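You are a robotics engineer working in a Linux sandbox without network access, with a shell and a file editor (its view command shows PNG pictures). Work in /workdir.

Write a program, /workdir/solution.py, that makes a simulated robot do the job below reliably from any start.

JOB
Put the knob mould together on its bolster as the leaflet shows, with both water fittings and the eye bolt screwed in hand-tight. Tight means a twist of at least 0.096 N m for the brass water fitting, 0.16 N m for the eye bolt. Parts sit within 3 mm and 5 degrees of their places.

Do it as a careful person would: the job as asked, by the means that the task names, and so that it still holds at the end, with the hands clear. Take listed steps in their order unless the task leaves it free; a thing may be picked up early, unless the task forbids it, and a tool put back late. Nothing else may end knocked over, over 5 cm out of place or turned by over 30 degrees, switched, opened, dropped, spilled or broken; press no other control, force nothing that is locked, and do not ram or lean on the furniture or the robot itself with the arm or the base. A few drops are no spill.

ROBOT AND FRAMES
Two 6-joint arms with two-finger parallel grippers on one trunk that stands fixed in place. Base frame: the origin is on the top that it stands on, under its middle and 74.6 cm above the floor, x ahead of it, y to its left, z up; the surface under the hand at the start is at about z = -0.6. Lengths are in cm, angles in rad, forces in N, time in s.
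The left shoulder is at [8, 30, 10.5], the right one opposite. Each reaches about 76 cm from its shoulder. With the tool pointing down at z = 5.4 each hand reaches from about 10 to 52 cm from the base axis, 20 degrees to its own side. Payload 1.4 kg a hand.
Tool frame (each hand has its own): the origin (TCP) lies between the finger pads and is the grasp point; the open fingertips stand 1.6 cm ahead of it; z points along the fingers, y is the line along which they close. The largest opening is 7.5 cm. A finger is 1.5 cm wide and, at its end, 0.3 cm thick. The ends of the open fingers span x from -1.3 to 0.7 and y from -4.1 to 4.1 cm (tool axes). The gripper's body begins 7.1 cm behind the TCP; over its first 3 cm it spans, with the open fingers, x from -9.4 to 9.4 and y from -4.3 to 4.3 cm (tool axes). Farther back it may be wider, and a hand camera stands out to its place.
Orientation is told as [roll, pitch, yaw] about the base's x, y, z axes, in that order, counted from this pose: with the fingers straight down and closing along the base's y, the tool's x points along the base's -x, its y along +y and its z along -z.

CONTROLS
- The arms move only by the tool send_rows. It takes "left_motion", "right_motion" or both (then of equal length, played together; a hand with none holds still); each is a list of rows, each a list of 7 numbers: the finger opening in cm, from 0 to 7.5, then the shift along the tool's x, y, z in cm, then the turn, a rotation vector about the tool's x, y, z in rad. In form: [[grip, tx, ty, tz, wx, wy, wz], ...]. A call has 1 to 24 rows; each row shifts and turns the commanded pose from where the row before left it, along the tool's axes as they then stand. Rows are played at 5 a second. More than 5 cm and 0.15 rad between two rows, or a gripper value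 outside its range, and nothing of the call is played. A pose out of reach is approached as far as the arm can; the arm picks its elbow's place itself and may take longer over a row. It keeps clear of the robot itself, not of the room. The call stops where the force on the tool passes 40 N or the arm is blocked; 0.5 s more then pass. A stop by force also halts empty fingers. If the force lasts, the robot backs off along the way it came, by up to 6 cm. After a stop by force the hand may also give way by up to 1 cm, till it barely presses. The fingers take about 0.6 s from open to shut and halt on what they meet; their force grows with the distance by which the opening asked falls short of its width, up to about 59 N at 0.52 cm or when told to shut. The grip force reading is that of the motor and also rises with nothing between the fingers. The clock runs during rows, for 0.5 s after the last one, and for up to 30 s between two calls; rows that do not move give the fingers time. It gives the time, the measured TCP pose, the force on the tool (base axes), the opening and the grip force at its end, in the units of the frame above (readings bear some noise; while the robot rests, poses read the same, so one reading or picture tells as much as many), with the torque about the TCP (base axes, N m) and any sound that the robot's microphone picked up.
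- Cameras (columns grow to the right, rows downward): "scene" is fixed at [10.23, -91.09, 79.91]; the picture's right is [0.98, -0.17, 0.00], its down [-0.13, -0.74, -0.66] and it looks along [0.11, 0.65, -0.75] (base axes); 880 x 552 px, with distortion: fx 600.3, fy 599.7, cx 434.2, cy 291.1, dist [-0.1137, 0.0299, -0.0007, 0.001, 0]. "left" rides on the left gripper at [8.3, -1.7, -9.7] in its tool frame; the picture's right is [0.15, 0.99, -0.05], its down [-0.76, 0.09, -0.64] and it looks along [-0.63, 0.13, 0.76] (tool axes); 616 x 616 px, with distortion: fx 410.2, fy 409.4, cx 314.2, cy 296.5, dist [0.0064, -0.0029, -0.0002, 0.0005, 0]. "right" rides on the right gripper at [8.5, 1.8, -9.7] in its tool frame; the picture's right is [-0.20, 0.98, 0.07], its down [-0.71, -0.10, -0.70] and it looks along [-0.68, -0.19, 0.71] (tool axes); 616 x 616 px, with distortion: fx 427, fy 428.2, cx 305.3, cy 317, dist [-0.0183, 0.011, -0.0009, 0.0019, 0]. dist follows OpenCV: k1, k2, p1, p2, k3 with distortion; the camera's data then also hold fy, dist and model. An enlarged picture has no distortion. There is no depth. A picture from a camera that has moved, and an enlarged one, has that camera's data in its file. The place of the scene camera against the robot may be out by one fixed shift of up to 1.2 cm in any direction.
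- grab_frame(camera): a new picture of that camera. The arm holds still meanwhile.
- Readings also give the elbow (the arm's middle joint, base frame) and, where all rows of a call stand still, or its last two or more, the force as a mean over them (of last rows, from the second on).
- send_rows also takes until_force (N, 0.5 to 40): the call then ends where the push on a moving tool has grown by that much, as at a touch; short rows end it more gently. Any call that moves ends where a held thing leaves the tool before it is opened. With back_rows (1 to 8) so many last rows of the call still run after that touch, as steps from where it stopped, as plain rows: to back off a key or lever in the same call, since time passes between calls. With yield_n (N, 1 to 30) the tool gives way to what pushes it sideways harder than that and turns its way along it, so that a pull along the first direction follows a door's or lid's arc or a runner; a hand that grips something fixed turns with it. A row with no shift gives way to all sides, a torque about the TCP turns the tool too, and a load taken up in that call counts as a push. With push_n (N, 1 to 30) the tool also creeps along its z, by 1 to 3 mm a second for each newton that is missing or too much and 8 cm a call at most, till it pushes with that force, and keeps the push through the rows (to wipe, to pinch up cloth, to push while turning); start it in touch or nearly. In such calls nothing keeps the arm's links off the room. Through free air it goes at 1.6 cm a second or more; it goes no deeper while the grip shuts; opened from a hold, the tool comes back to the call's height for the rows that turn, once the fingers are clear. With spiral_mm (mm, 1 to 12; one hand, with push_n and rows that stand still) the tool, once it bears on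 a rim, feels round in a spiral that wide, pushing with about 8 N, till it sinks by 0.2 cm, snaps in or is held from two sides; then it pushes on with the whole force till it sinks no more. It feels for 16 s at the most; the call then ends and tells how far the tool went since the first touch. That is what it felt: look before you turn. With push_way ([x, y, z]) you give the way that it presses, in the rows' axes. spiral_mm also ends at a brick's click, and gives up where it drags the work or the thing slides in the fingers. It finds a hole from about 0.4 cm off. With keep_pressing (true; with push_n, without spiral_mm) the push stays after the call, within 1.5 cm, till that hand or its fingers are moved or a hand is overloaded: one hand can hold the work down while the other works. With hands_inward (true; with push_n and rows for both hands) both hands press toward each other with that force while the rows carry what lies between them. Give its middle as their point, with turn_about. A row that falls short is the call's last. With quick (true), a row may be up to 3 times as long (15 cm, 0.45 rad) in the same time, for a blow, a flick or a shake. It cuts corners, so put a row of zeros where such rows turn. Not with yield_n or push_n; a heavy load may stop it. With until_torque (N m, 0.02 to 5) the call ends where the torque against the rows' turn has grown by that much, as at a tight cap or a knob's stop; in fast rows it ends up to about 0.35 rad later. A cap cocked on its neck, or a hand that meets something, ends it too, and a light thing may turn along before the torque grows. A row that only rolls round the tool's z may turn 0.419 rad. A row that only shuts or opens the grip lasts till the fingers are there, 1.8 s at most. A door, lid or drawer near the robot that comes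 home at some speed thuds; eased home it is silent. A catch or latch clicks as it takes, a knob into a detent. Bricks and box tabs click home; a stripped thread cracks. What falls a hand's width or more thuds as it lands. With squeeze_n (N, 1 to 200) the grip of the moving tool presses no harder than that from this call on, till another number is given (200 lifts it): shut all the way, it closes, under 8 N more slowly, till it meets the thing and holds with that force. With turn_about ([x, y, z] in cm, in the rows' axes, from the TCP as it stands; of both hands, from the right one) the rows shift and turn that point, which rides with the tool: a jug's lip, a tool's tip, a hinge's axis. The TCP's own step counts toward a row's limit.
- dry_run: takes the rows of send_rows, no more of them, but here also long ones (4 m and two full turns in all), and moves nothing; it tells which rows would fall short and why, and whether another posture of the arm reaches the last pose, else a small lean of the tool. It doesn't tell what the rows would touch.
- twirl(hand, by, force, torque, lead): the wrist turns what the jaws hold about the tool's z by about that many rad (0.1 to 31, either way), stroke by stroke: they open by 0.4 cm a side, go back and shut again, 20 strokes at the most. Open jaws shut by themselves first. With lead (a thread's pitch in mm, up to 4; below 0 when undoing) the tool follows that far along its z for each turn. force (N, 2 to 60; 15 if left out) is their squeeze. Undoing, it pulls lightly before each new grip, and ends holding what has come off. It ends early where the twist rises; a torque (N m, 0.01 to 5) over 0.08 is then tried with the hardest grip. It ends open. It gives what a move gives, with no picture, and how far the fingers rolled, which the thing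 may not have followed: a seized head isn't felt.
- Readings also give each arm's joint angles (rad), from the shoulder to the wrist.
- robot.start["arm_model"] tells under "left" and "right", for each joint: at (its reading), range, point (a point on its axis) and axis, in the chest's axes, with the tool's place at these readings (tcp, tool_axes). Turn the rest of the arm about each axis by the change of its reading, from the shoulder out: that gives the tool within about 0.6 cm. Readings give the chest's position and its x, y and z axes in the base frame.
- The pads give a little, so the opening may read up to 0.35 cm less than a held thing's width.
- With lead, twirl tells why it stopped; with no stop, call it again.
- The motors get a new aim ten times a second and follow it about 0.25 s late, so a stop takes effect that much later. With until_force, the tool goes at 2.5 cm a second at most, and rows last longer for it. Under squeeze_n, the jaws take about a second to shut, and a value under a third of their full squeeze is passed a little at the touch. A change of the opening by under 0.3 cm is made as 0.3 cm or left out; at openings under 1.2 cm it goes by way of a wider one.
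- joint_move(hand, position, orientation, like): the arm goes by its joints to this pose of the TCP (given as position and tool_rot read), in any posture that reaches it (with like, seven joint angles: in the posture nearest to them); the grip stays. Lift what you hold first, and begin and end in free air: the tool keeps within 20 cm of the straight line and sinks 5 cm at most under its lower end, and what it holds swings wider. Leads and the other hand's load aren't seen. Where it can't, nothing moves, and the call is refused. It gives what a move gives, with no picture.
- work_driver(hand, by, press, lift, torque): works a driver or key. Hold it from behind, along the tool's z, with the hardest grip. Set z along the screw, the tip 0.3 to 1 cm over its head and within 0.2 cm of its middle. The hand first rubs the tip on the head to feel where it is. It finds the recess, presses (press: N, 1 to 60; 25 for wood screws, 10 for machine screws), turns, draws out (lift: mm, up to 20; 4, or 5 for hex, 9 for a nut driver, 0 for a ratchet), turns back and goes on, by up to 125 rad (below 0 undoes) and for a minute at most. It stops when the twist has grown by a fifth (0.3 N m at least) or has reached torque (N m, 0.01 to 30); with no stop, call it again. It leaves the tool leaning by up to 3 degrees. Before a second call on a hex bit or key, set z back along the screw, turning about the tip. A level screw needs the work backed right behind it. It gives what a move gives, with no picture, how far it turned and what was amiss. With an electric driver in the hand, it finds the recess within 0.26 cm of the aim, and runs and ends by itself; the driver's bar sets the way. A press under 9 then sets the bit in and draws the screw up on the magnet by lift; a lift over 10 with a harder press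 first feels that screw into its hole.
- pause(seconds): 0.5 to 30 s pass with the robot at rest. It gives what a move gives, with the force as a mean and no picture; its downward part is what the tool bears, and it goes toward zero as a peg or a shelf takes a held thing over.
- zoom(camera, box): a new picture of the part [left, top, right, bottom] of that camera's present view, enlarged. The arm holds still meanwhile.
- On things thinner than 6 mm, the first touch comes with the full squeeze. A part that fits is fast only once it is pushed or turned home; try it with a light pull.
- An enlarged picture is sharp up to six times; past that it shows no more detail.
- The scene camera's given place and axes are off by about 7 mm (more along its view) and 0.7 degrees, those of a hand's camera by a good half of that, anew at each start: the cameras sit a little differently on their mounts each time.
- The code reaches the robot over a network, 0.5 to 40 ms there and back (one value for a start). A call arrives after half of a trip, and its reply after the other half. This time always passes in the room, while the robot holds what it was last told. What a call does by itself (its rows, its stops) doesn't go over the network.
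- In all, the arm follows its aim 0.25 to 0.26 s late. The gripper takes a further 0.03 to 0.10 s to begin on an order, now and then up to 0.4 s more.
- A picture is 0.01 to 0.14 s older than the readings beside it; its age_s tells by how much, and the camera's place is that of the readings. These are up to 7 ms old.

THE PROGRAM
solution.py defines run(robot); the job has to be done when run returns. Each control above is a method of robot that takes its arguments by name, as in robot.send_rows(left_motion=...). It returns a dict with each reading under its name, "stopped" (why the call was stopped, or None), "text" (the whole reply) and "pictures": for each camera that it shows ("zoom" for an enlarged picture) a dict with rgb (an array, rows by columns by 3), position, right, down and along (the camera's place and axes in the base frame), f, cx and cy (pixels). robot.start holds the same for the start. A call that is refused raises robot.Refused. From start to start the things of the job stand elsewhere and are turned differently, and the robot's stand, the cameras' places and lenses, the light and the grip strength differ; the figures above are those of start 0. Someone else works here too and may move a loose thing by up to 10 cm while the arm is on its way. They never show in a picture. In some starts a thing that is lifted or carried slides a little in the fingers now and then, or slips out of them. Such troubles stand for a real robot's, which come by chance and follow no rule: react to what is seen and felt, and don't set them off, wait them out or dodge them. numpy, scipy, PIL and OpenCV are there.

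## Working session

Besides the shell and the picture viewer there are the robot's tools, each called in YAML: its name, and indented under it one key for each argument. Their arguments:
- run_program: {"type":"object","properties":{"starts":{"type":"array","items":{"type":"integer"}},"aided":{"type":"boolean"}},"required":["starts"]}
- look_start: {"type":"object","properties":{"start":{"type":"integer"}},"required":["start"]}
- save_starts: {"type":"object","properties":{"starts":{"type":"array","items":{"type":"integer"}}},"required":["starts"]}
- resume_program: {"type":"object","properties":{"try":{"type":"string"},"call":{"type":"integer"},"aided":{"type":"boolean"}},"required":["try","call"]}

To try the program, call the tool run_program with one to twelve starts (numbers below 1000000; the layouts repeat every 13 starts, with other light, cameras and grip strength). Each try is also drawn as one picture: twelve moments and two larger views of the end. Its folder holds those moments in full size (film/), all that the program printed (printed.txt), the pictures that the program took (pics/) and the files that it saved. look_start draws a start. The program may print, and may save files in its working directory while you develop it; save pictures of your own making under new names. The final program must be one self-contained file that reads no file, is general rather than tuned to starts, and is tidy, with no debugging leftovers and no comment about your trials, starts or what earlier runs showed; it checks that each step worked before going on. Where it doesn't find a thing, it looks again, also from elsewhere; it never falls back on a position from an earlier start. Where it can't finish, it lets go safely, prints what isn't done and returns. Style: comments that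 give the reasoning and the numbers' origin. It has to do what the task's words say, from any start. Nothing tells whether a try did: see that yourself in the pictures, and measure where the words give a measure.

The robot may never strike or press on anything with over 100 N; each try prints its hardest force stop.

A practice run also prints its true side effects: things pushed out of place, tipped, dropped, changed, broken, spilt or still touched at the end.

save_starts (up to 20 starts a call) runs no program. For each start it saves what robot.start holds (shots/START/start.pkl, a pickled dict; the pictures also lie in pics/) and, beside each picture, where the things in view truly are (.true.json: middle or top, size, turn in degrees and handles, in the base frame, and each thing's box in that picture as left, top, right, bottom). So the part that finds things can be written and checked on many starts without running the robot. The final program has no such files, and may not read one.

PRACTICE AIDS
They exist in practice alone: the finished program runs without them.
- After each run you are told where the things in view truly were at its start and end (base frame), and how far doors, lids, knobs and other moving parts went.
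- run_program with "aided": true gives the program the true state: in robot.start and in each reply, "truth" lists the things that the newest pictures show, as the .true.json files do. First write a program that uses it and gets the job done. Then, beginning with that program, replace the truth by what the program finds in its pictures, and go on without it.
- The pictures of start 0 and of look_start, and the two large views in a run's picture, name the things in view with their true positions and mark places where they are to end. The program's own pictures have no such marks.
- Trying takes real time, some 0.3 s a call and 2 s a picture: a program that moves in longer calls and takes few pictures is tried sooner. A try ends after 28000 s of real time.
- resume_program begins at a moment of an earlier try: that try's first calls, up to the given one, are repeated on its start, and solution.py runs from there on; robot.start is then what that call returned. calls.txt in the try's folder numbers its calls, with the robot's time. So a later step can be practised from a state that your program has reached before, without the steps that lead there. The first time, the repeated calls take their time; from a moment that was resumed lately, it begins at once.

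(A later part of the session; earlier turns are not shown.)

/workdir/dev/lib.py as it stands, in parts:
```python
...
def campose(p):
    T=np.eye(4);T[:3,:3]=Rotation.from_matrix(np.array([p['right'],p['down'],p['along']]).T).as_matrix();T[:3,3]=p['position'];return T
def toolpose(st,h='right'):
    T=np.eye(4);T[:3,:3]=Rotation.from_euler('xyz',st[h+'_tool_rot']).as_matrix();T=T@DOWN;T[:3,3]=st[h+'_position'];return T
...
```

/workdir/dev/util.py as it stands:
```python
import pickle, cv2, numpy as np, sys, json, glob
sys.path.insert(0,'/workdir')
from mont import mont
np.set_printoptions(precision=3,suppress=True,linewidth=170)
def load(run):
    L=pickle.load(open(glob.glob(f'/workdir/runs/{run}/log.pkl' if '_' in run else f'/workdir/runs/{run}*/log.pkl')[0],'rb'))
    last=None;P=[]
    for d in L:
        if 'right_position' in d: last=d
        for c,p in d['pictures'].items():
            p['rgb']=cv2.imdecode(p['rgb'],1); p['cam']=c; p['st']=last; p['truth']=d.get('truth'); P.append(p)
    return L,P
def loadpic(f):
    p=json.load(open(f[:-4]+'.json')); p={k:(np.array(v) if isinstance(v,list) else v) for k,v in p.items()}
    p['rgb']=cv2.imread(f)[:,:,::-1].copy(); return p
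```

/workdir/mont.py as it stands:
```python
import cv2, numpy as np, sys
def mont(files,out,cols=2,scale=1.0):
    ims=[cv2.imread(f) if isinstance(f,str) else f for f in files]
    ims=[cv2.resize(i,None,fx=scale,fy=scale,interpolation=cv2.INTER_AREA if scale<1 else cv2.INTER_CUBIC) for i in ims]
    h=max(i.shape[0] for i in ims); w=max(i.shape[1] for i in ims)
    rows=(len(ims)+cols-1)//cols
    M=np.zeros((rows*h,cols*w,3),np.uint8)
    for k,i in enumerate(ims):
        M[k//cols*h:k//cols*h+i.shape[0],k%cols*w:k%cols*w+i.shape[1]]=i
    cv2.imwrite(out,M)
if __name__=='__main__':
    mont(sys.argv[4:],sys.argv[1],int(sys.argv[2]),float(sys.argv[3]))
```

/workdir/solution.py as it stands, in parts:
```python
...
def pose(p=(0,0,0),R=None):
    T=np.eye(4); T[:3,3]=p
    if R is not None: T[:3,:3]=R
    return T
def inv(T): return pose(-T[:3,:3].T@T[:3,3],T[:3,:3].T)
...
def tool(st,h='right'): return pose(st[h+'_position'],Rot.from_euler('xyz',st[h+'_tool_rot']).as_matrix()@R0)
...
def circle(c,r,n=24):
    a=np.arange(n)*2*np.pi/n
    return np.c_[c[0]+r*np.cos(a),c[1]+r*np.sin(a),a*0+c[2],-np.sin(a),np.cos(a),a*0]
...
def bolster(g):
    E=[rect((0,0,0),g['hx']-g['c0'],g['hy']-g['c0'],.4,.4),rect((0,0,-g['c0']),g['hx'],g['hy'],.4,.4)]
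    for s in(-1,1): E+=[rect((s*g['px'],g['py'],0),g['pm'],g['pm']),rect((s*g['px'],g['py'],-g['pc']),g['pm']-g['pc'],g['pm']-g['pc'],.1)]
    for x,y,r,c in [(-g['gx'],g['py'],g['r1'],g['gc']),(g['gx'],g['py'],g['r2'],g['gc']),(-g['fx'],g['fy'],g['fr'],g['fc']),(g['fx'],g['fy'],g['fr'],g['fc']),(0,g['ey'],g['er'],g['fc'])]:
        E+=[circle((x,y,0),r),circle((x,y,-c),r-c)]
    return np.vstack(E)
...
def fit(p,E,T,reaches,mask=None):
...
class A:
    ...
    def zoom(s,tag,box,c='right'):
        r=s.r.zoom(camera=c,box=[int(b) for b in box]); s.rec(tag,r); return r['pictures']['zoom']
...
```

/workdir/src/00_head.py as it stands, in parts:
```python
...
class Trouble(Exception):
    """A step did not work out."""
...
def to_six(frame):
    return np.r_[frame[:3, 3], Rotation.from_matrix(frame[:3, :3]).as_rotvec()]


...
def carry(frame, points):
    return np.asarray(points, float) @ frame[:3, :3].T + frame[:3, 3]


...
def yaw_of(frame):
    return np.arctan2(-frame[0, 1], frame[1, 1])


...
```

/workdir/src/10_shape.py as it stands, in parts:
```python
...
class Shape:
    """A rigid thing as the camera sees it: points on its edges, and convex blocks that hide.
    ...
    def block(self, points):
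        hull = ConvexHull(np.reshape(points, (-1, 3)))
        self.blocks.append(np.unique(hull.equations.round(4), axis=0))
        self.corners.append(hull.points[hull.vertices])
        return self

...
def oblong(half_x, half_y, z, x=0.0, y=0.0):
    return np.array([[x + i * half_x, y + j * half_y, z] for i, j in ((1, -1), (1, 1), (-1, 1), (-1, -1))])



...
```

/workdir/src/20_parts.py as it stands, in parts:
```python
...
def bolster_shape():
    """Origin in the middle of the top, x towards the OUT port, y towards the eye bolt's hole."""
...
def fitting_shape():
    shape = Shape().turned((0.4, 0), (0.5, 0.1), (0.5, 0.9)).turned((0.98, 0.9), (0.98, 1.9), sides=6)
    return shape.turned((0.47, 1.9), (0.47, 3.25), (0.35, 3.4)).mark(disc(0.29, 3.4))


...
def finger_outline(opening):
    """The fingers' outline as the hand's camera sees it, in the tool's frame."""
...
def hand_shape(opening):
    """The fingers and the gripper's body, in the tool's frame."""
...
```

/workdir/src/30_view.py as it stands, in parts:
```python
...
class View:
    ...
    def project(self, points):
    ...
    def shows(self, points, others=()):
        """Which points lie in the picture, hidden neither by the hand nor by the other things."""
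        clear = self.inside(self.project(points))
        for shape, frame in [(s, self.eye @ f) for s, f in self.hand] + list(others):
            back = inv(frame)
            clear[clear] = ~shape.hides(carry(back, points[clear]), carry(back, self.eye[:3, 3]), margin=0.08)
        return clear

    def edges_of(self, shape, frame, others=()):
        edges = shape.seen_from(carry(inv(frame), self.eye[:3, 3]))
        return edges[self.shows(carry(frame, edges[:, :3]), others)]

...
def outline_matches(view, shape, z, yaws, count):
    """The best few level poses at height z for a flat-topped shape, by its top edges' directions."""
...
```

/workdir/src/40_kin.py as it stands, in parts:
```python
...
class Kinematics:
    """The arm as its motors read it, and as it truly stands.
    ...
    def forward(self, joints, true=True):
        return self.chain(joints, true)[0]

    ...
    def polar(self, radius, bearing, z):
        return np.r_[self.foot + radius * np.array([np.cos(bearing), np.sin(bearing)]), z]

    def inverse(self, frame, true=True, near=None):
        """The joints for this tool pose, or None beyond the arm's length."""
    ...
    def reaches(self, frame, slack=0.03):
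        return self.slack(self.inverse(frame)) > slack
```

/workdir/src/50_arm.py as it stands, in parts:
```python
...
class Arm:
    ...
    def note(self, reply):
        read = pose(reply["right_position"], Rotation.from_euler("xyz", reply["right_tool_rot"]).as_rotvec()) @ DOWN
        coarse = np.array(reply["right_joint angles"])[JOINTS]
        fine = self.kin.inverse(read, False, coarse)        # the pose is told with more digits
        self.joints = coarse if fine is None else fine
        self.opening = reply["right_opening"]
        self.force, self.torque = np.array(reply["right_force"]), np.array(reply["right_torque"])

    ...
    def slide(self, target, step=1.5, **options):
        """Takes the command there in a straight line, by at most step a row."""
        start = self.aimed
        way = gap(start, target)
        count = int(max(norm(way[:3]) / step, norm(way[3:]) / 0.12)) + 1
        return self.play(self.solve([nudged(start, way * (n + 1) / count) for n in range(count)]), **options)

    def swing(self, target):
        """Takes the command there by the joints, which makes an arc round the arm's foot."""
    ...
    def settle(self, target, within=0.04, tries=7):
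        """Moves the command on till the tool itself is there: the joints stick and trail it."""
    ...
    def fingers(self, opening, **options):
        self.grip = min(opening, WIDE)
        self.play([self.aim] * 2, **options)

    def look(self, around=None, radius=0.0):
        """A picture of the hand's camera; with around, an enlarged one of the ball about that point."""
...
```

```bash
cd /workdir && cat > src/60_bench.py <<'E'

# ------------------------------------------------------------------------------------- bench

# Places to look from: radius and bearing about the arm's foot, height, and the hand's turn from
# looking outward.  Turned aside, the camera sees what lies close to the arm's foot.
LOOKOUTS = [(23, -1.4, 16, 1.4), (23, -1.0, 16, 1.4), (25, -1.1, 15.5, 0), (25, -0.55, 15.5, 0),
            (25, 0, 15.5, 0), (25, 0.55, 15.5, 0), (25, 1.1, 15.5, 0), (33, 0.7, 14, 0)]

# Poses over the bolster (x, y, z, turn, lean), spread so that every joint's error shows.
GAUGE_POSES = [(0, -2, 11, 0, 0), (0, 2, 5, 0, 0), (2, 0, 9, 1.4, 0), (0, 0, 5, 1.2, 0.2), (-2, 0, 9, -1.3, 0),
               (-1, -3, 6, -0.6, 0.25), (-5, -5.2, 4, 0, 0), (5, -5.2, 4, 0, 0), (0, -6, 11, 0, 0)]


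def hand_at(point, yaw, lean=0.0):
    """The tool pointing down at that point; lean swings the fingertips away from the camera."""
    return at(*point, yaw) @ pose(turn=(0, -lean, 0)) @ DOWN


def best(fits):
    return max(fits, key=lambda found: found[1] * found[2])


class Bench:
    """What is known of the things on the bench, and the looking that it comes from."""

    def __init__(self, arm):
        self.arm, self.kin = arm, arm.kin
        self.views = []

    def look_from(self, lookouts):
        views = []
        for radius, bearing, z, turn in lookouts:
            self.arm.swing(hand_at(self.kin.polar(radius, bearing, z), bearing + turn))
            views.append(self.arm.look())
        return views

    def survey(self):
        bearing = self.kin.bearing(self.arm.tool[:3, 3])
        self.arm.swing(hand_at(self.kin.polar(25, bearing, 15), bearing))
        self.views = self.look_from(LOOKOUTS)
        self.calibrate()

    def spot_bolster(self, view):
        shape = bolster_shape()
        guesses = outline_matches(view, shape, 3.0, np.arange(-180, 180, 5) * DEG, 4)
        return best(fit([view], shape, guess, [1.5, 1.5, 2, 0.08, 0.08, 0.1], 0.8) for guess in guesses)

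    def calibrate(self):
        arm = self.arm
        rough, share, _ = best(self.spot_bolster(view) for view in self.views)
        if share < 0.35:
            raise Trouble("the bolster was not found")
        gauges = []
        for x, y, z, turn, lean in GAUGE_POSES:
            point = carry(at(*rough[:3, 3], yaw_of(rough)), (x, y, z))
            target = hand_at(point, self.kin.bearing(point) + turn, lean)
            if self.kin.reaches(target):
                arm.swing(target)
                gauges.append(arm.look())
        self.views += gauges
        self.find_mount()
        self.bolster, self.scale, sightings = rough, 1.0, []
        for view in gauges:
            view.eye = self.kin.forward(view.joints) @ arm.mount
            seen = inv(view.eye) @ self.bolster
            seen[:3, 3] /= self.scale
            found = fit([view], bolster_shape(), view.eye @ seen, [1, 1, 1, 0.05, 0.05, 0.05], 0.6)
            if found[1] < 0.45:
                found = best([found, self.spot_bolster(view)])
            if found[1] > 0.35:
                sightings.append((view.joints, inv(view.eye) @ found[0]))
                self.adjust(sightings)
        if len(sightings) < 5:
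            raise Trouble("the bolster was not seen well enough to gauge the arm by it")
        for view in self.views:
            view.eye = self.kin.forward(view.joints) @ arm.mount
        self.table = self.bolster[2, 3] - BOLSTER_HEIGHT * self.scale

    def find_mount(self):
        """Finds where the camera truly sits on the hand: in the mean of many pictures only the
        fingers stay sharp."""
        arm = self.arm
        arm.lens.image, arm.lens.eye = np.mean([view.image for view in self.views], axis=0), arm.told_mount
        guesses = [at(*shift) for shift in np.vstack([np.zeros(3), 0.5 * np.eye(3), -0.5 * np.eye(3)])]
        shift, share, _ = best(fit([arm.lens], finger_outline(WIDE), guess, [0.5] * 3 + [0.003] * 3, 0.8)
                               for guess in guesses)
        if share > 0.4:
            arm.mount = inv(shift) @ arm.told_mount
        for view in self.views:
            view.hand = [(hand_shape(WIDE), inv(arm.mount))]

    def adjust(self, sightings):
        """Finds the arm's errors, the kit's size and the bolster's pose that explain all sightings."""
        usual = np.r_[0.004, [0.05] * 5, 0.002, 0.01, 0.01, 0.01, 0.004, 0.002, [0.1] * 3, [0.006] * 3]
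        noise = np.r_[[0.06] * 3, [0.004] * 3]      # mostly the joints' play

        def misfit(values):
            self.bolster, self.scale, self.kin.errors = at(*values[:4]), values[4], values[5:] * usual
            misses = [values[5:], [(self.scale - 1) / 0.05]]
            for joints, seen in sightings:
                seen = seen.copy()
                seen[:3, 3] *= self.scale           # a larger bolster looks the same from farther off
                misses.append(gap(self.bolster, self.kin.forward(joints) @ self.arm.mount @ seen) / noise)
            return np.concatenate(misses)

        first = np.r_[self.bolster[:3, 3], yaw_of(self.bolster), self.scale, self.kin.errors / usual]
        misfit(least_squares(misfit, first, method="lm", xtol=1e-5).x)

E
cat > dev/hook.py <<'E'

# ---- dev hook
import pickle, json, os, time, traceback
np.set_printoptions(precision=3,suppress=True,linewidth=200)
def short(r): return [l for l in r['text'].split('\n') if l and not l.startswith(('left_','right','chest','clock','truth'))]
class Tap:
    def __init__(s,robot):
        s.r=robot; s.start=robot.start; s.Refused=robot.Refused; s.log=[]; s.n=0; s.rec('start',{},robot.start)
    def rec(s,name,k,r):
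        d=dict(r); d['pictures']={c:{a:(v if a!='rgb' else cv2.imencode('.png',v)[1]) for a,v in p.items()} for c,p in r.get('pictures',{}).items()}
        d['call']=name; d['args']=k; s.log.append(d); s.last=r
    def __getattr__(s,name):
        def f(**k):
            r=getattr(s.r,name)(**k); s.n+=1; s.rec(name,k,r)
            if name not in('zoom','grab_frame') and short(r): print('   [%d %s]'%(s.n,name),short(r))
            return r
        return f
    def save(s): pickle.dump(s.log,open('log.pkl','wb'))
def drawv(v,items,others=()):
    im=np.clip(v.image[:,:,::-1]*1.2,0,255).astype(np.uint8).copy()
    for sh,T in items:
        for u in v.project(carry(T,v.edges_of(sh,T,others)[:,:3])):
            cv2.circle(im,tuple(np.round(u*8).astype(int).tolist()),9,(255,0,255),-1,cv2.LINE_AA,3)
    return im[::-1,::-1]
E
cat > dev/e2.py <<'E'
def run(robot):
    tap=Tap(robot)
    try: main(tap)
    finally: tap.save()
def main(robot):
    lay=json.load(open('/workdir/dev/lay.json'))
    b=[t for t in robot.start['truth'] if t['name']=='mould bolster'][0]
    L=[l for l in lay.values() if any(t['centre']==b['centre'] for t in l)][0]
    arm=Arm(robot); be=Bench(arm); be.survey(); s=be.scale/1.005; K=arm.kin
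    print('scale',s,(b['size'][0]+b['size'][1])/32,K.errors,to_six(arm.mount@inv(arm.told_mount)))
    X=be.bolster@inv(at(*b['centre'][:2],b['foot_top_z'][1],b['yaw']*DEG))
    BOL=Shape().add(bolster_shape(),scale=s); sh=Shape().add(fitting_shape(),scale=s)
    def snap(tag,v,*it): cv2.imwrite('d%03d_%s.jpg'%(robot.n,tag),drawv(v,it))
    def truth(): print('   truth',[(t['centre'],t['yaw'],t['tilt'],t['foot_top_z']) for t in robot.last.get('truth',[]) if 'brass' in t['name']])
    for i,t in enumerate([t for t in L if 'brass' in t['name']]):
        T=X@at(*t['centre'][:2],t['foot_top_z'][0],t['yaw']*DEG); az=K.bearing(T[:3,3])
        rel=np.round((az-yaw_of(T))/(PI/3))*PI/3; G=hand_at((0,0,1.15*s+TIP),rel)
        arm.grip=3.2; arm.swing(at(z=8)@T@G)
        for h in (4,1.8):
            arm.slide(at(z=h)@T@G); arm.settle(at(z=h)@T@G,.1); v=arm.look(carry(T,(0,0,2)),2.5)
            T,q,n=best(fit([v],sh,at(dx,dy)@T,[.5,.5,.1,.004,.004,.05],.3,[(Shape().block([oblong(3,3,z) for z in(-1,.75)]),T)]) for dx in(-.3,0,.3) for dy in(-.3,0,.3)); print('fit',to_six(T),q,n); snap('pre',v,(sh,T))
        T=at(*T[:3,3],yaw_of(T))
        arm.slide(T@G); arm.settle(T@G); print('at grasp',gap(arm.tool,T@G)); arm.fingers(0,squeeze_n=40); print('closed',arm.opening,gap(arm.tool,T@G),arm.force)
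        H=inv(arm.tool)@T
        arm.slide(at(z=9)@T@G); v=arm.look(carry(arm.tool@H,(0,0,1.7)),2.2)
        T2,q,n=fit([v],sh,arm.tool@H,[.2,.2,.2,.02,.02,.03],.25); print('inhand',to_six(inv(arm.tool@H)@T2),q,n); snap('hand',v,(sh,T2)); H=inv(arm.tool)@T2
        port=np.array([(-5,5)[i]*s,-5.2*s,0]); B=be.bolster; az=K.bearing(carry(B,port))
        goal=lambda z,turn=0: at(*carry(B,port+(0,0,z)),az-rel+turn)@inv(H)
        arm.swing(goal(6)); arm.slide(goal(.5))
        for k in range(2):
            arm.settle(goal(.4)); v=arm.look(); B2,q,n=fit([v],BOL,B,[.3,.3,.3,.01,.01,.02],.25,[(sh,arm.tool@H)]); print('bol',gap(B,B2),q,n); B=B2
        snap('bol',v,(BOL,B),(sh,arm.tool@H))
        arm.settle(goal(.15)); v=arm.look(carry(B,port),2); snap('over',v,(BOL,B),(sh,arm.tool@H))
        def show(tag): print(tag,'tip',carry(inv(B),(arm.tool@H)[:3,3])-port,'lead',gap(arm.tool,arm.aimed),'F',arm.force,'M',arm.torque,arm.opening)
        show('over')
        for k in range(8): arm.slide(at(z=-.15)@arm.aimed); show('push')
        v=arm.look(carry(B,port+(0,0,1)),2.5); snap('pushed',v,(BOL,B),(sh,arm.tool@H)); truth()
        for k in range(6):
            r=robot.twirl(hand='right',by=6.28,lead=1.0,torque=.13); arm.note(r); arm.aim=arm.joints; show('twirl'); print(r['stopped'],r['clock'])
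            v=arm.look(carry(B,port+(0,0,1)),2.5); snap('twirl',v,(BOL,B)); truth()
            if r['stopped']: break
        arm.fingers(3.2); arm.slide(at(z=7)@arm.aimed); arm.look(); truth()
E
cat src/*.py dev/hook.py dev/e2.py > solution.py
```

```text
(no output)
```

run_program:
  starts: [10]
  aided: true

```text
start 10: the program crashed; ended at 59 s after 57 calls; force stops 0; side effects: km fitting0 is still touched; picture: runs/010_start10/film.png
truly, at the start (base frame, cm): thick guide pillar middle [24.1, -5.4, 3.5], turned -84.0 degrees; thin guide pillar middle [30.2, -4.7, 3.1], turned -84.0 degrees; round knob core middle [44.5, 4.1, 1.8], turned -64.0 degrees; oblong cap core middle [42.4, -1.6, 1.8], turned 43.0 degrees; cavity plate middle [19.5, -42.7, 1.3], turned -101.0 degrees; sprue bush middle [35.9, -35.9, 2.5], turned -84.0 degrees; locating ring middle [32.3, -51.6, 0.6], turned -92.0 degrees; brass water fitting middle [29.5, 1.3, 2.3], turned -84.0 degrees; brass water fitting middle [23.5, 0.7, 2.3], turned -84.0 degrees; eye bolt middle [36.5, -41.6, 4.5], turned -84.0 degrees; crate middle [37.4, 36.7, 3.6], turned 3.0 degrees; crate middle [67.5, 29.1, 5.9], turned -84.0 degrees; crate middle [46.4, -71.5, 3.6], turned -22.0 degrees; mould bolster middle [34.5, -22.5, 1.7], turned -88.0 degrees
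truly, at the end (base frame, cm): thick guide pillar middle [24.1, -5.4, 3.5], turned -84.0 degrees; thin guide pillar middle [30.2, -4.7, 3.1], turned -84.0 degrees; round knob core middle [44.5, 4.1, 1.8], turned -64.0 degrees; oblong cap core middle [42.4, -1.6, 1.8], turned 43.0 degrees; cavity plate middle [19.5, -42.7, 1.3], turned -101.0 degrees; sprue bush middle [35.9, -35.9, 2.5], turned -84.0 degrees; locating ring middle [32.3, -51.6, 0.6], turned -92.0 degrees; brass water fitting middle [29.5, 1.4, 2.4], turned -84.0 degrees; brass water fitting middle [23.5, 0.7, 2.3], turned -84.0 degrees; crate middle [37.4, 36.7, 3.6], turned 3.0 degrees; mould bolster middle [34.5, -22.5, 1.7], turned -88.0 degrees; crate middle [67.5, 29.1, 5.9], turned -84.0 degrees; leaflet middle [59.9, -25.6, 12.3], turned -77.0 degrees
scale 1.0173946616354081 1.015625 [-0.    -0.02   0.015  0.007  0.01  -0.077 -0.001  0.009  0.001 -0.007  0.    -0.001  0.028 -0.018 -0.005 -0.002 -0.003 -0.001] [ 0.128  0.224 -0.227  0.004 -0.    -0.004]
fit [29.425  0.955  0.729  0.     0.001 -1.463] 0.1438328154284855 190
fit [29.576  0.956  0.761  0.     0.001 -1.469] 0.1347043656379201 187
at grasp [ 0.172 -0.114 -0.239 -0.004 -0.003 -0.004]
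closed 1.6 [ 0.036 -0.063 -0.257 -0.007 -0.002  0.001] [-0.8 -0.6  6. ]
Traceback (most recent call last):
  File "solution.py", line 773, in run
    try: main(tap)
         ~~~~^^^^^
  File "solution.py", line 795, in main
    arm.slide(at(z=9)@T@G); v=arm.look(carry(arm.tool@H,(0,0,1.7)),2.2)
    ~~~~~~~~~^^^^^^^^^^^^^
  File "solution.py", line 594, in slide
    return self.play(self.solve([nudged(start, way * (n + 1) / count) for n in range(count)]), **options)
                     ~~~~~~~~~~^^^^^^^^^^^^^^^^^^^^^^^^^^^^^^^^^^^^^^^^^^^^^^^^^^^^^^^^^^^^^^
  File "solution.py", line 586, in solve
    raise Trouble("the arm does not reach there")
<run_path>.Trouble: the arm does not reach there
```

```bash
cd /workdir && python mont.py v/a.png 2 1 runs/010_start10/d0*.jpg; cd dev; python -c "
from lib import *
L=pickle.load(open('../runs/010_start10/log.pkl','rb'))
for i,d in enumerate(L):
    if i>36 and 'right_position' in d: print(i,d['right_position'],d['right_tool_rot'],d['right_force'],np.sum(d['args']['right_motion'],0)[1:],d['right_joint angles'])
print(L[0]['arm_model']['right']['range'])
"
```

```text
37 [28.99, 1.39, 6.93] [0.007, 0.007, 0.552] [0.6, 0.9, 0.3] [-0.039 -0.023  4.    -0.    -0.001 -0.   ] [0.897, 0.646, 0.0, 1.19, 1.309, 1.562, 0.346]
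38 [28.98, 1.44, 7.0] [0.007, 0.005, 0.552] [-1.1, -1.6, -0.5] [-0.029  0.11  -0.106 -0.002 -0.005  0.001] [0.897, 0.644, 0.0, 1.19, 1.309, 1.562, 0.346]
40 [29.45, 1.76, 5.45] [0.012, -0.011, 0.549] [0.3, 1.1, 1.1] [-0.454 -0.157  2.258  0.001  0.004 -0.004] [0.894, 0.656, 0.0, 1.23, 1.241, 1.562, 0.344]
41 [29.37, 1.63, 4.79] [0.01, 0.002, 0.555] [-0.1, 0.1, 1.2] [ 0.055  0.015  0.498  0.002  0.01  -0.005] [0.894, 0.665, 0.0, 1.243, 1.232, 1.56, 0.337]
42 [29.36, 1.61, 4.67] [0.007, 0.007, 0.555] [-1.1, -0.6, -0.5] [-0.067  0.082 -0.096  0.    -0.002  0.001] [0.894, 0.672, 0.0, 1.239, 1.234, 1.562, 0.337]
43 [29.43, 1.92, 4.87] [0.008, -0.002, 0.559] [1.4, 1.4, 1.3] [-0.083  0.094 -0.204 -0.002 -0.006  0.001] [0.897, 0.675, 0.0, 1.223, 1.239, 1.564, 0.339]
44 [29.37, 1.76, 4.69] [0.007, 0.007, 0.558] [0.1, 0.3, 0.0] [ 0.116 -0.111 -0.025 -0.002  0.002  0.004] [0.895, 0.675, 0.0, 1.232, 1.237, 1.562, 0.339]
45 [29.41, 1.65, 4.68] [0.007, 0.005, 0.55] [0.0, 0.3, -0.8] [-0.005 -0.015 -0.186 -0.002 -0.006  0.003] [0.894, 0.672, 0.0, 1.237, 1.236, 1.562, 0.342]
46 [29.31, 1.67, 4.75] [0.011, 0.005, 0.552] [-0.2, -0.2, -0.6] [-0.027  0.088 -0.194 -0.002 -0.004 -0.004] [0.894, 0.668, 0.0, 1.239, 1.234, 1.559, 0.342]
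47 [29.27, 1.75, 4.89] [0.011, 0.002, 0.553] [0.0, 0.4, -0.4] [-0.095  0.025 -0.131  0.001 -0.004 -0.002] [0.895, 0.665, 0.0, 1.239, 1.234, 1.56, 0.342]
49 [29.44, 1.83, 3.58] [0.016, -0.011, 0.551] [-1.0, 0.0, 0.9] [-0.016 -0.278  2.106  0.006  0.01   0.007] [0.894, 0.667, 0.0, 1.286, 1.173, 1.56, 0.342]
50 [29.46, 1.75, 3.45] [0.013, -0.004, 0.548] [-1.4, -0.2, 0.3] [-0.046 -0.109  0.405  0.006  0.01   0.003] [0.894, 0.672, 0.0, 1.285, 1.176, 1.56, 0.344]
51 [29.47, 1.76, 3.43] [0.01, -0.002, 0.55] [-0.7, -0.9, 2.5] [-0.071 -0.036  0.288  0.003  0.003 -0.   ] [0.894, 0.677, 0.0, 1.279, 1.182, 1.562, 0.342]
52 [29.47, 1.77, 3.42] [0.011, 0.002, 0.548] [-2.1, -1.2, 3.8] [-0.059 -0.038  0.27   0.001  0.002  0.002] [0.892, 0.679, 0.0, 1.276, 1.185, 1.56, 0.344]
53 [29.5, 1.75, 3.38] [0.014, 0.005, 0.546] [-2.1, -1.1, 4.0] [-0.055 -0.045  0.261  0.002 -0.002 -0.   ] [0.89, 0.682, 0.0, 1.272, 1.187, 1.555, 0.344]
54 [29.51, 1.76, 3.38] [0.014, 0.005, 0.548] [-0.6, 0.4, 5.5] [-0.04  -0.015  0.226  0.004 -0.005 -0.002] [0.89, 0.682, 0.0, 1.272, 1.187, 1.555, 0.342]
55 [29.49, 1.77, 3.37] [0.016, 0.0, 0.548] [0.2, 1.4, 9.2] [-0.025 -0.019  0.058  0.004 -0.005 -0.   ] [0.89, 0.677, 0.0, 1.279, 1.18, 1.557, 0.342]
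56 [29.37, 1.87, 3.37] [0.014, 0.0, 0.552] [-1.2, -1.0, 6.0] [-0.035 -0.036  0.004  0.006 -0.    -0.   ] [0.895, 0.677, 0.0, 1.281, 1.178, 1.557, 0.344]
57 [29.51, 1.82, 3.39] [0.016, -0.002, 0.547] [-0.8, -0.6, 6.0] [0. 0. 0. 0. 0. 0.] [0.892, 0.677, 0.0, 1.279, 1.18, 1.557, 0.344]
[[-2.58309, 3.01942], [-1.53589, 2.05949], [0.0, 0.0], [0.03491, 3.05433], [-1.53589, 1.53589], [0.03491, 3.10669], [-2.05949, 2.05949]]
```

View /workdir/v/a.png

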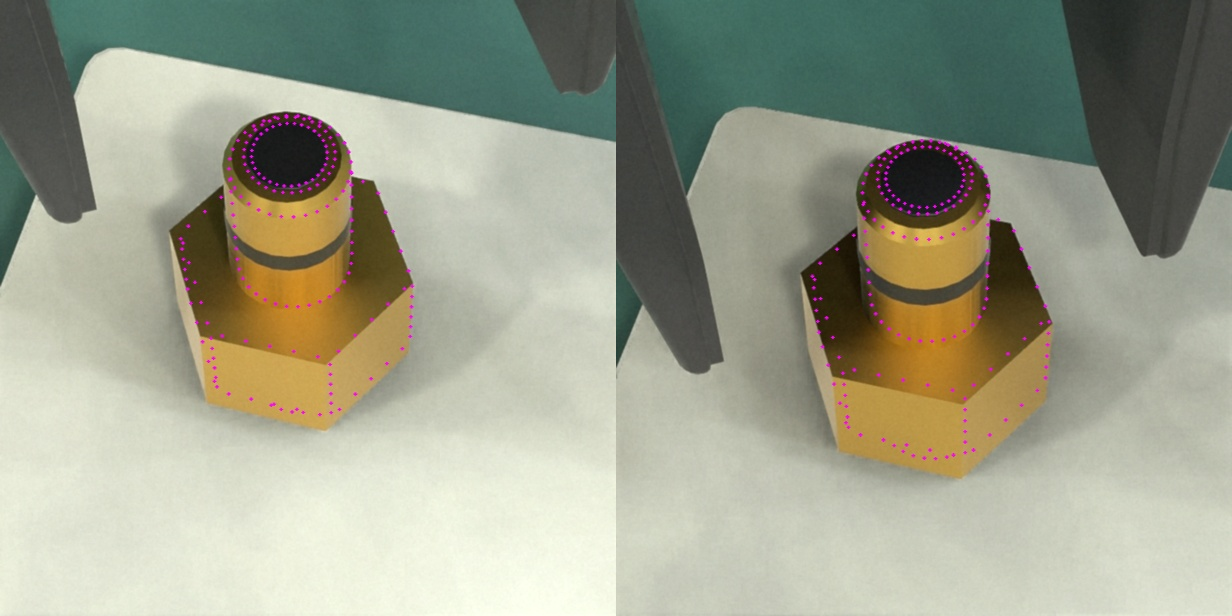

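```bash
cd /workdir/dev; python -c "
from lib import *
L=pickle.load(open('../runs/010_start10/log.pkl','rb')); K=Kinematics(L[0]); M=inv(toolpose(L[0]))@campose(L[0]['pictures']['right'])
for i,d in enumerate(L):
    if i>33 and 'right_position' in d:
        q=np.array(d['right_joint angles'])[JOINTS]; last=d
        print(i,d['chest position'],d['left_position'],d['right_elbow'],gap(K.forward(q,False),toolpose(d))[:3],(K.inverse(toolpose(d),False,q)-q)*1e3)
    elif i>34:
        for p in d['pictures'].values(): print('      cam',gap(toolpose(last),campose(p)@inv(M)))
"
```

```text
34 [0.01, 0.02, 10.51] [39.7, 29.61, 11.67] [9.18, -29.0, 36.91] [ 0.003 -0.01  -0.013] [-0.51  -1.18   1.515 -1.625 -0.285 -0.64 ]
      cam [-0.011  0.022  0.012 -0.     0.001 -0.   ]
36 [0.01, 0.02, 10.51] [39.7, 29.6, 11.67] [17.21, -16.1, 31.6] [ 0.047 -0.     0.016] [-0.634 -0.317 -0.411 -0.804  0.781  0.241]
37 [0.01, 0.02, 10.51] [39.7, 29.6, 11.67] [17.22, -16.01, 31.6] [ 0.001 -0.018 -0.033] [-0.273  0.536  0.588 -0.188 -0.259 -1.398]
38 [0.01, 0.02, 10.51] [39.7, 29.6, 11.67] [17.1, -16.01, 31.61] [-0.013  0.026 -0.036] [ 0.894  1.867 -1.454  0.631  0.415 -0.229]
      cam [ 0.004 -0.009  0.016  0.001  0.    -0.001]
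40 [0.01, 0.02, 10.51] [39.7, 29.6, 11.67] [17.41, -15.9, 31.41] [-0.001 -0.023 -0.021] [ 0.024 -0.49   1.614 -0.821  1.121  0.882]
41 [0.01, 0.02, 10.51] [39.7, 29.6, 11.67] [17.51, -15.68, 31.3] [ 0.037 -0.013 -0.037] [-0.81   0.921 -0.05  -0.588  0.598  1.077]
42 [0.01, 0.02, 10.51] [39.7, 29.6, 11.67] [17.52, -15.6, 31.21] [-0.01  -0.026  0.016] [-0.47  -0.287  0.036  1.242 -0.232  1.405]
43 [0.01, 0.02, 10.51] [39.7, 29.6, 11.67] [17.49, -15.51, 31.1] [-0.044  0.005 -0.025] [ 0.883 -0.695  2.193 -1.33  -0.186 -0.239]
44 [0.01, 0.02, 10.51] [39.7, 29.6, 11.67] [17.61, -15.49, 31.11] [-0.023  0.018 -0.011] [ 0.796  2.384 -3.158  2.772 -0.229 -1.328]
45 [0.01, 0.02, 10.51] [39.7, 29.6, 11.67] [17.61, -15.59, 31.22] [ 0.049 -0.009 -0.025] [-1.018  0.027  0.758 -1.716  0.421  0.86 ]
46 [0.01, 0.02, 10.51] [39.7, 29.6, 11.67] [17.5, -15.69, 31.2] [-0.024 -0.034 -0.059] [-0.186  0.312  2.134 -0.708 -0.345 -0.294]
47 [0.01, 0.02, 10.51] [39.7, 29.6, 11.67] [17.4, -15.69, 31.29] [-0.056  0.02  -0.029] [ 1.165  1.355 -0.744  1.286 -0.335  1.056]
      cam [ 0.01   0.01  -0.003  0.    -0.001  0.   ]
49 [0.01, 0.02, 10.51] [39.7, 29.6, 11.67] [17.49, -15.7, 31.2] [-0.033 -0.021 -0.032] [-0.049 -1.481  3.789 -2.334 -0.676  0.822]
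50 [0.01, 0.02, 10.51] [39.7, 29.6, 11.67] [17.59, -15.6, 31.22] [ 0.041 -0.047 -0.008] [-1.659  0.059  0.31   0.19  -0.193  0.229]
51 [0.01, 0.02, 10.51] [39.7, 29.6, 11.67] [17.6, -15.6, 31.1] [0.029 0.002 0.013] [-0.687 -0.987  0.866 -1.415 -0.049  1.195]
52 [0.01, 0.02, 10.51] [39.7, 29.6, 11.67] [17.7, -15.5, 30.99] [-0.002  0.033 -0.   ] [ 0.396  0.966 -1.6    0.517 -0.335  0.287]
53 [0.01, 0.02, 10.51] [39.7, 29.6, 11.67] [17.7, -15.5, 30.99] [ 0.003 -0.024 -0.028] [-0.08   0.202  0.836 -0.337  0.829 -0.175]
54 [0.01, 0.02, 10.51] [39.7, 29.6, 11.67] [17.7, -15.5, 30.99] [ 0.009 -0.006 -0.028] [ 0.076  0.976 -0.454  0.206  0.829 -0.019]
55 [0.01, 0.02, 10.51] [39.7, 29.6, 11.67] [17.69, -15.6, 31.11] [-0.043  0.017 -0.047] [ 0.498  0.061  1.931 -1.651 -1.376  0.409]
56 [0.01, 0.02, 10.51] [39.7, 29.6, 11.67] [17.59, -15.51, 31.11] [ 0.005 -0.002  0.003] [ 0.178  1.169 -1.932  1.767  0.51  -0.922]
57 [0.01, 0.02, 10.51] [39.7, 29.6, 11.67] [17.7, -15.61, 31.1] [ 0.045  0.012 -0.027] [-0.973  0.066  0.773 -2.404 -0.693 -0.067]
```

```bash
cd /workdir && python - <<'E'
s=open('dev/e2.py').read()
s=s.replace("[.5,.5,.1,.004,.004,.05]","[.5,.5,.6,.004,.004,.05]").replace("at(dx,dy)@T,","at(dx,dy,.2*(h>3))@T,").replace("arm.slide(at(z=9)@T@G)","arm.slide(at(z=7)@T@G)").replace("arm.swing(at(z=8)@T@G)","arm.swing(at(z=7)@T@G)").replace("1.15*s+TIP","1.2*s+TIP")
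s=s.replace("        port=np","""        if i==0:
            flip=1
            for az in (1.1,.7,.3,-.1,-.5,-.9,-1.3):
                flip=-flip
                for r,z,turn in ((16,13,0),(22,15,0),(28,12,0),(34,13,0),(39,11,0))[::flip]:
                    P=hand_at(K.polar(r,az,z),az+turn)
                    if K.reaches(P) and (r<36 or abs(az)>.6): arm.swing(P); robot.zoom(camera='right',box=[150,150,450,450]); robot.log[-1]['tag']='field'
            arm.swing(hand_at(K.polar(25,0,13),0))
        port=np""")
open('dev/e2.py','w').write(s)
E
cat src/*.py dev/hook.py dev/e2.py > solution.py
```

```text
(no output)
```

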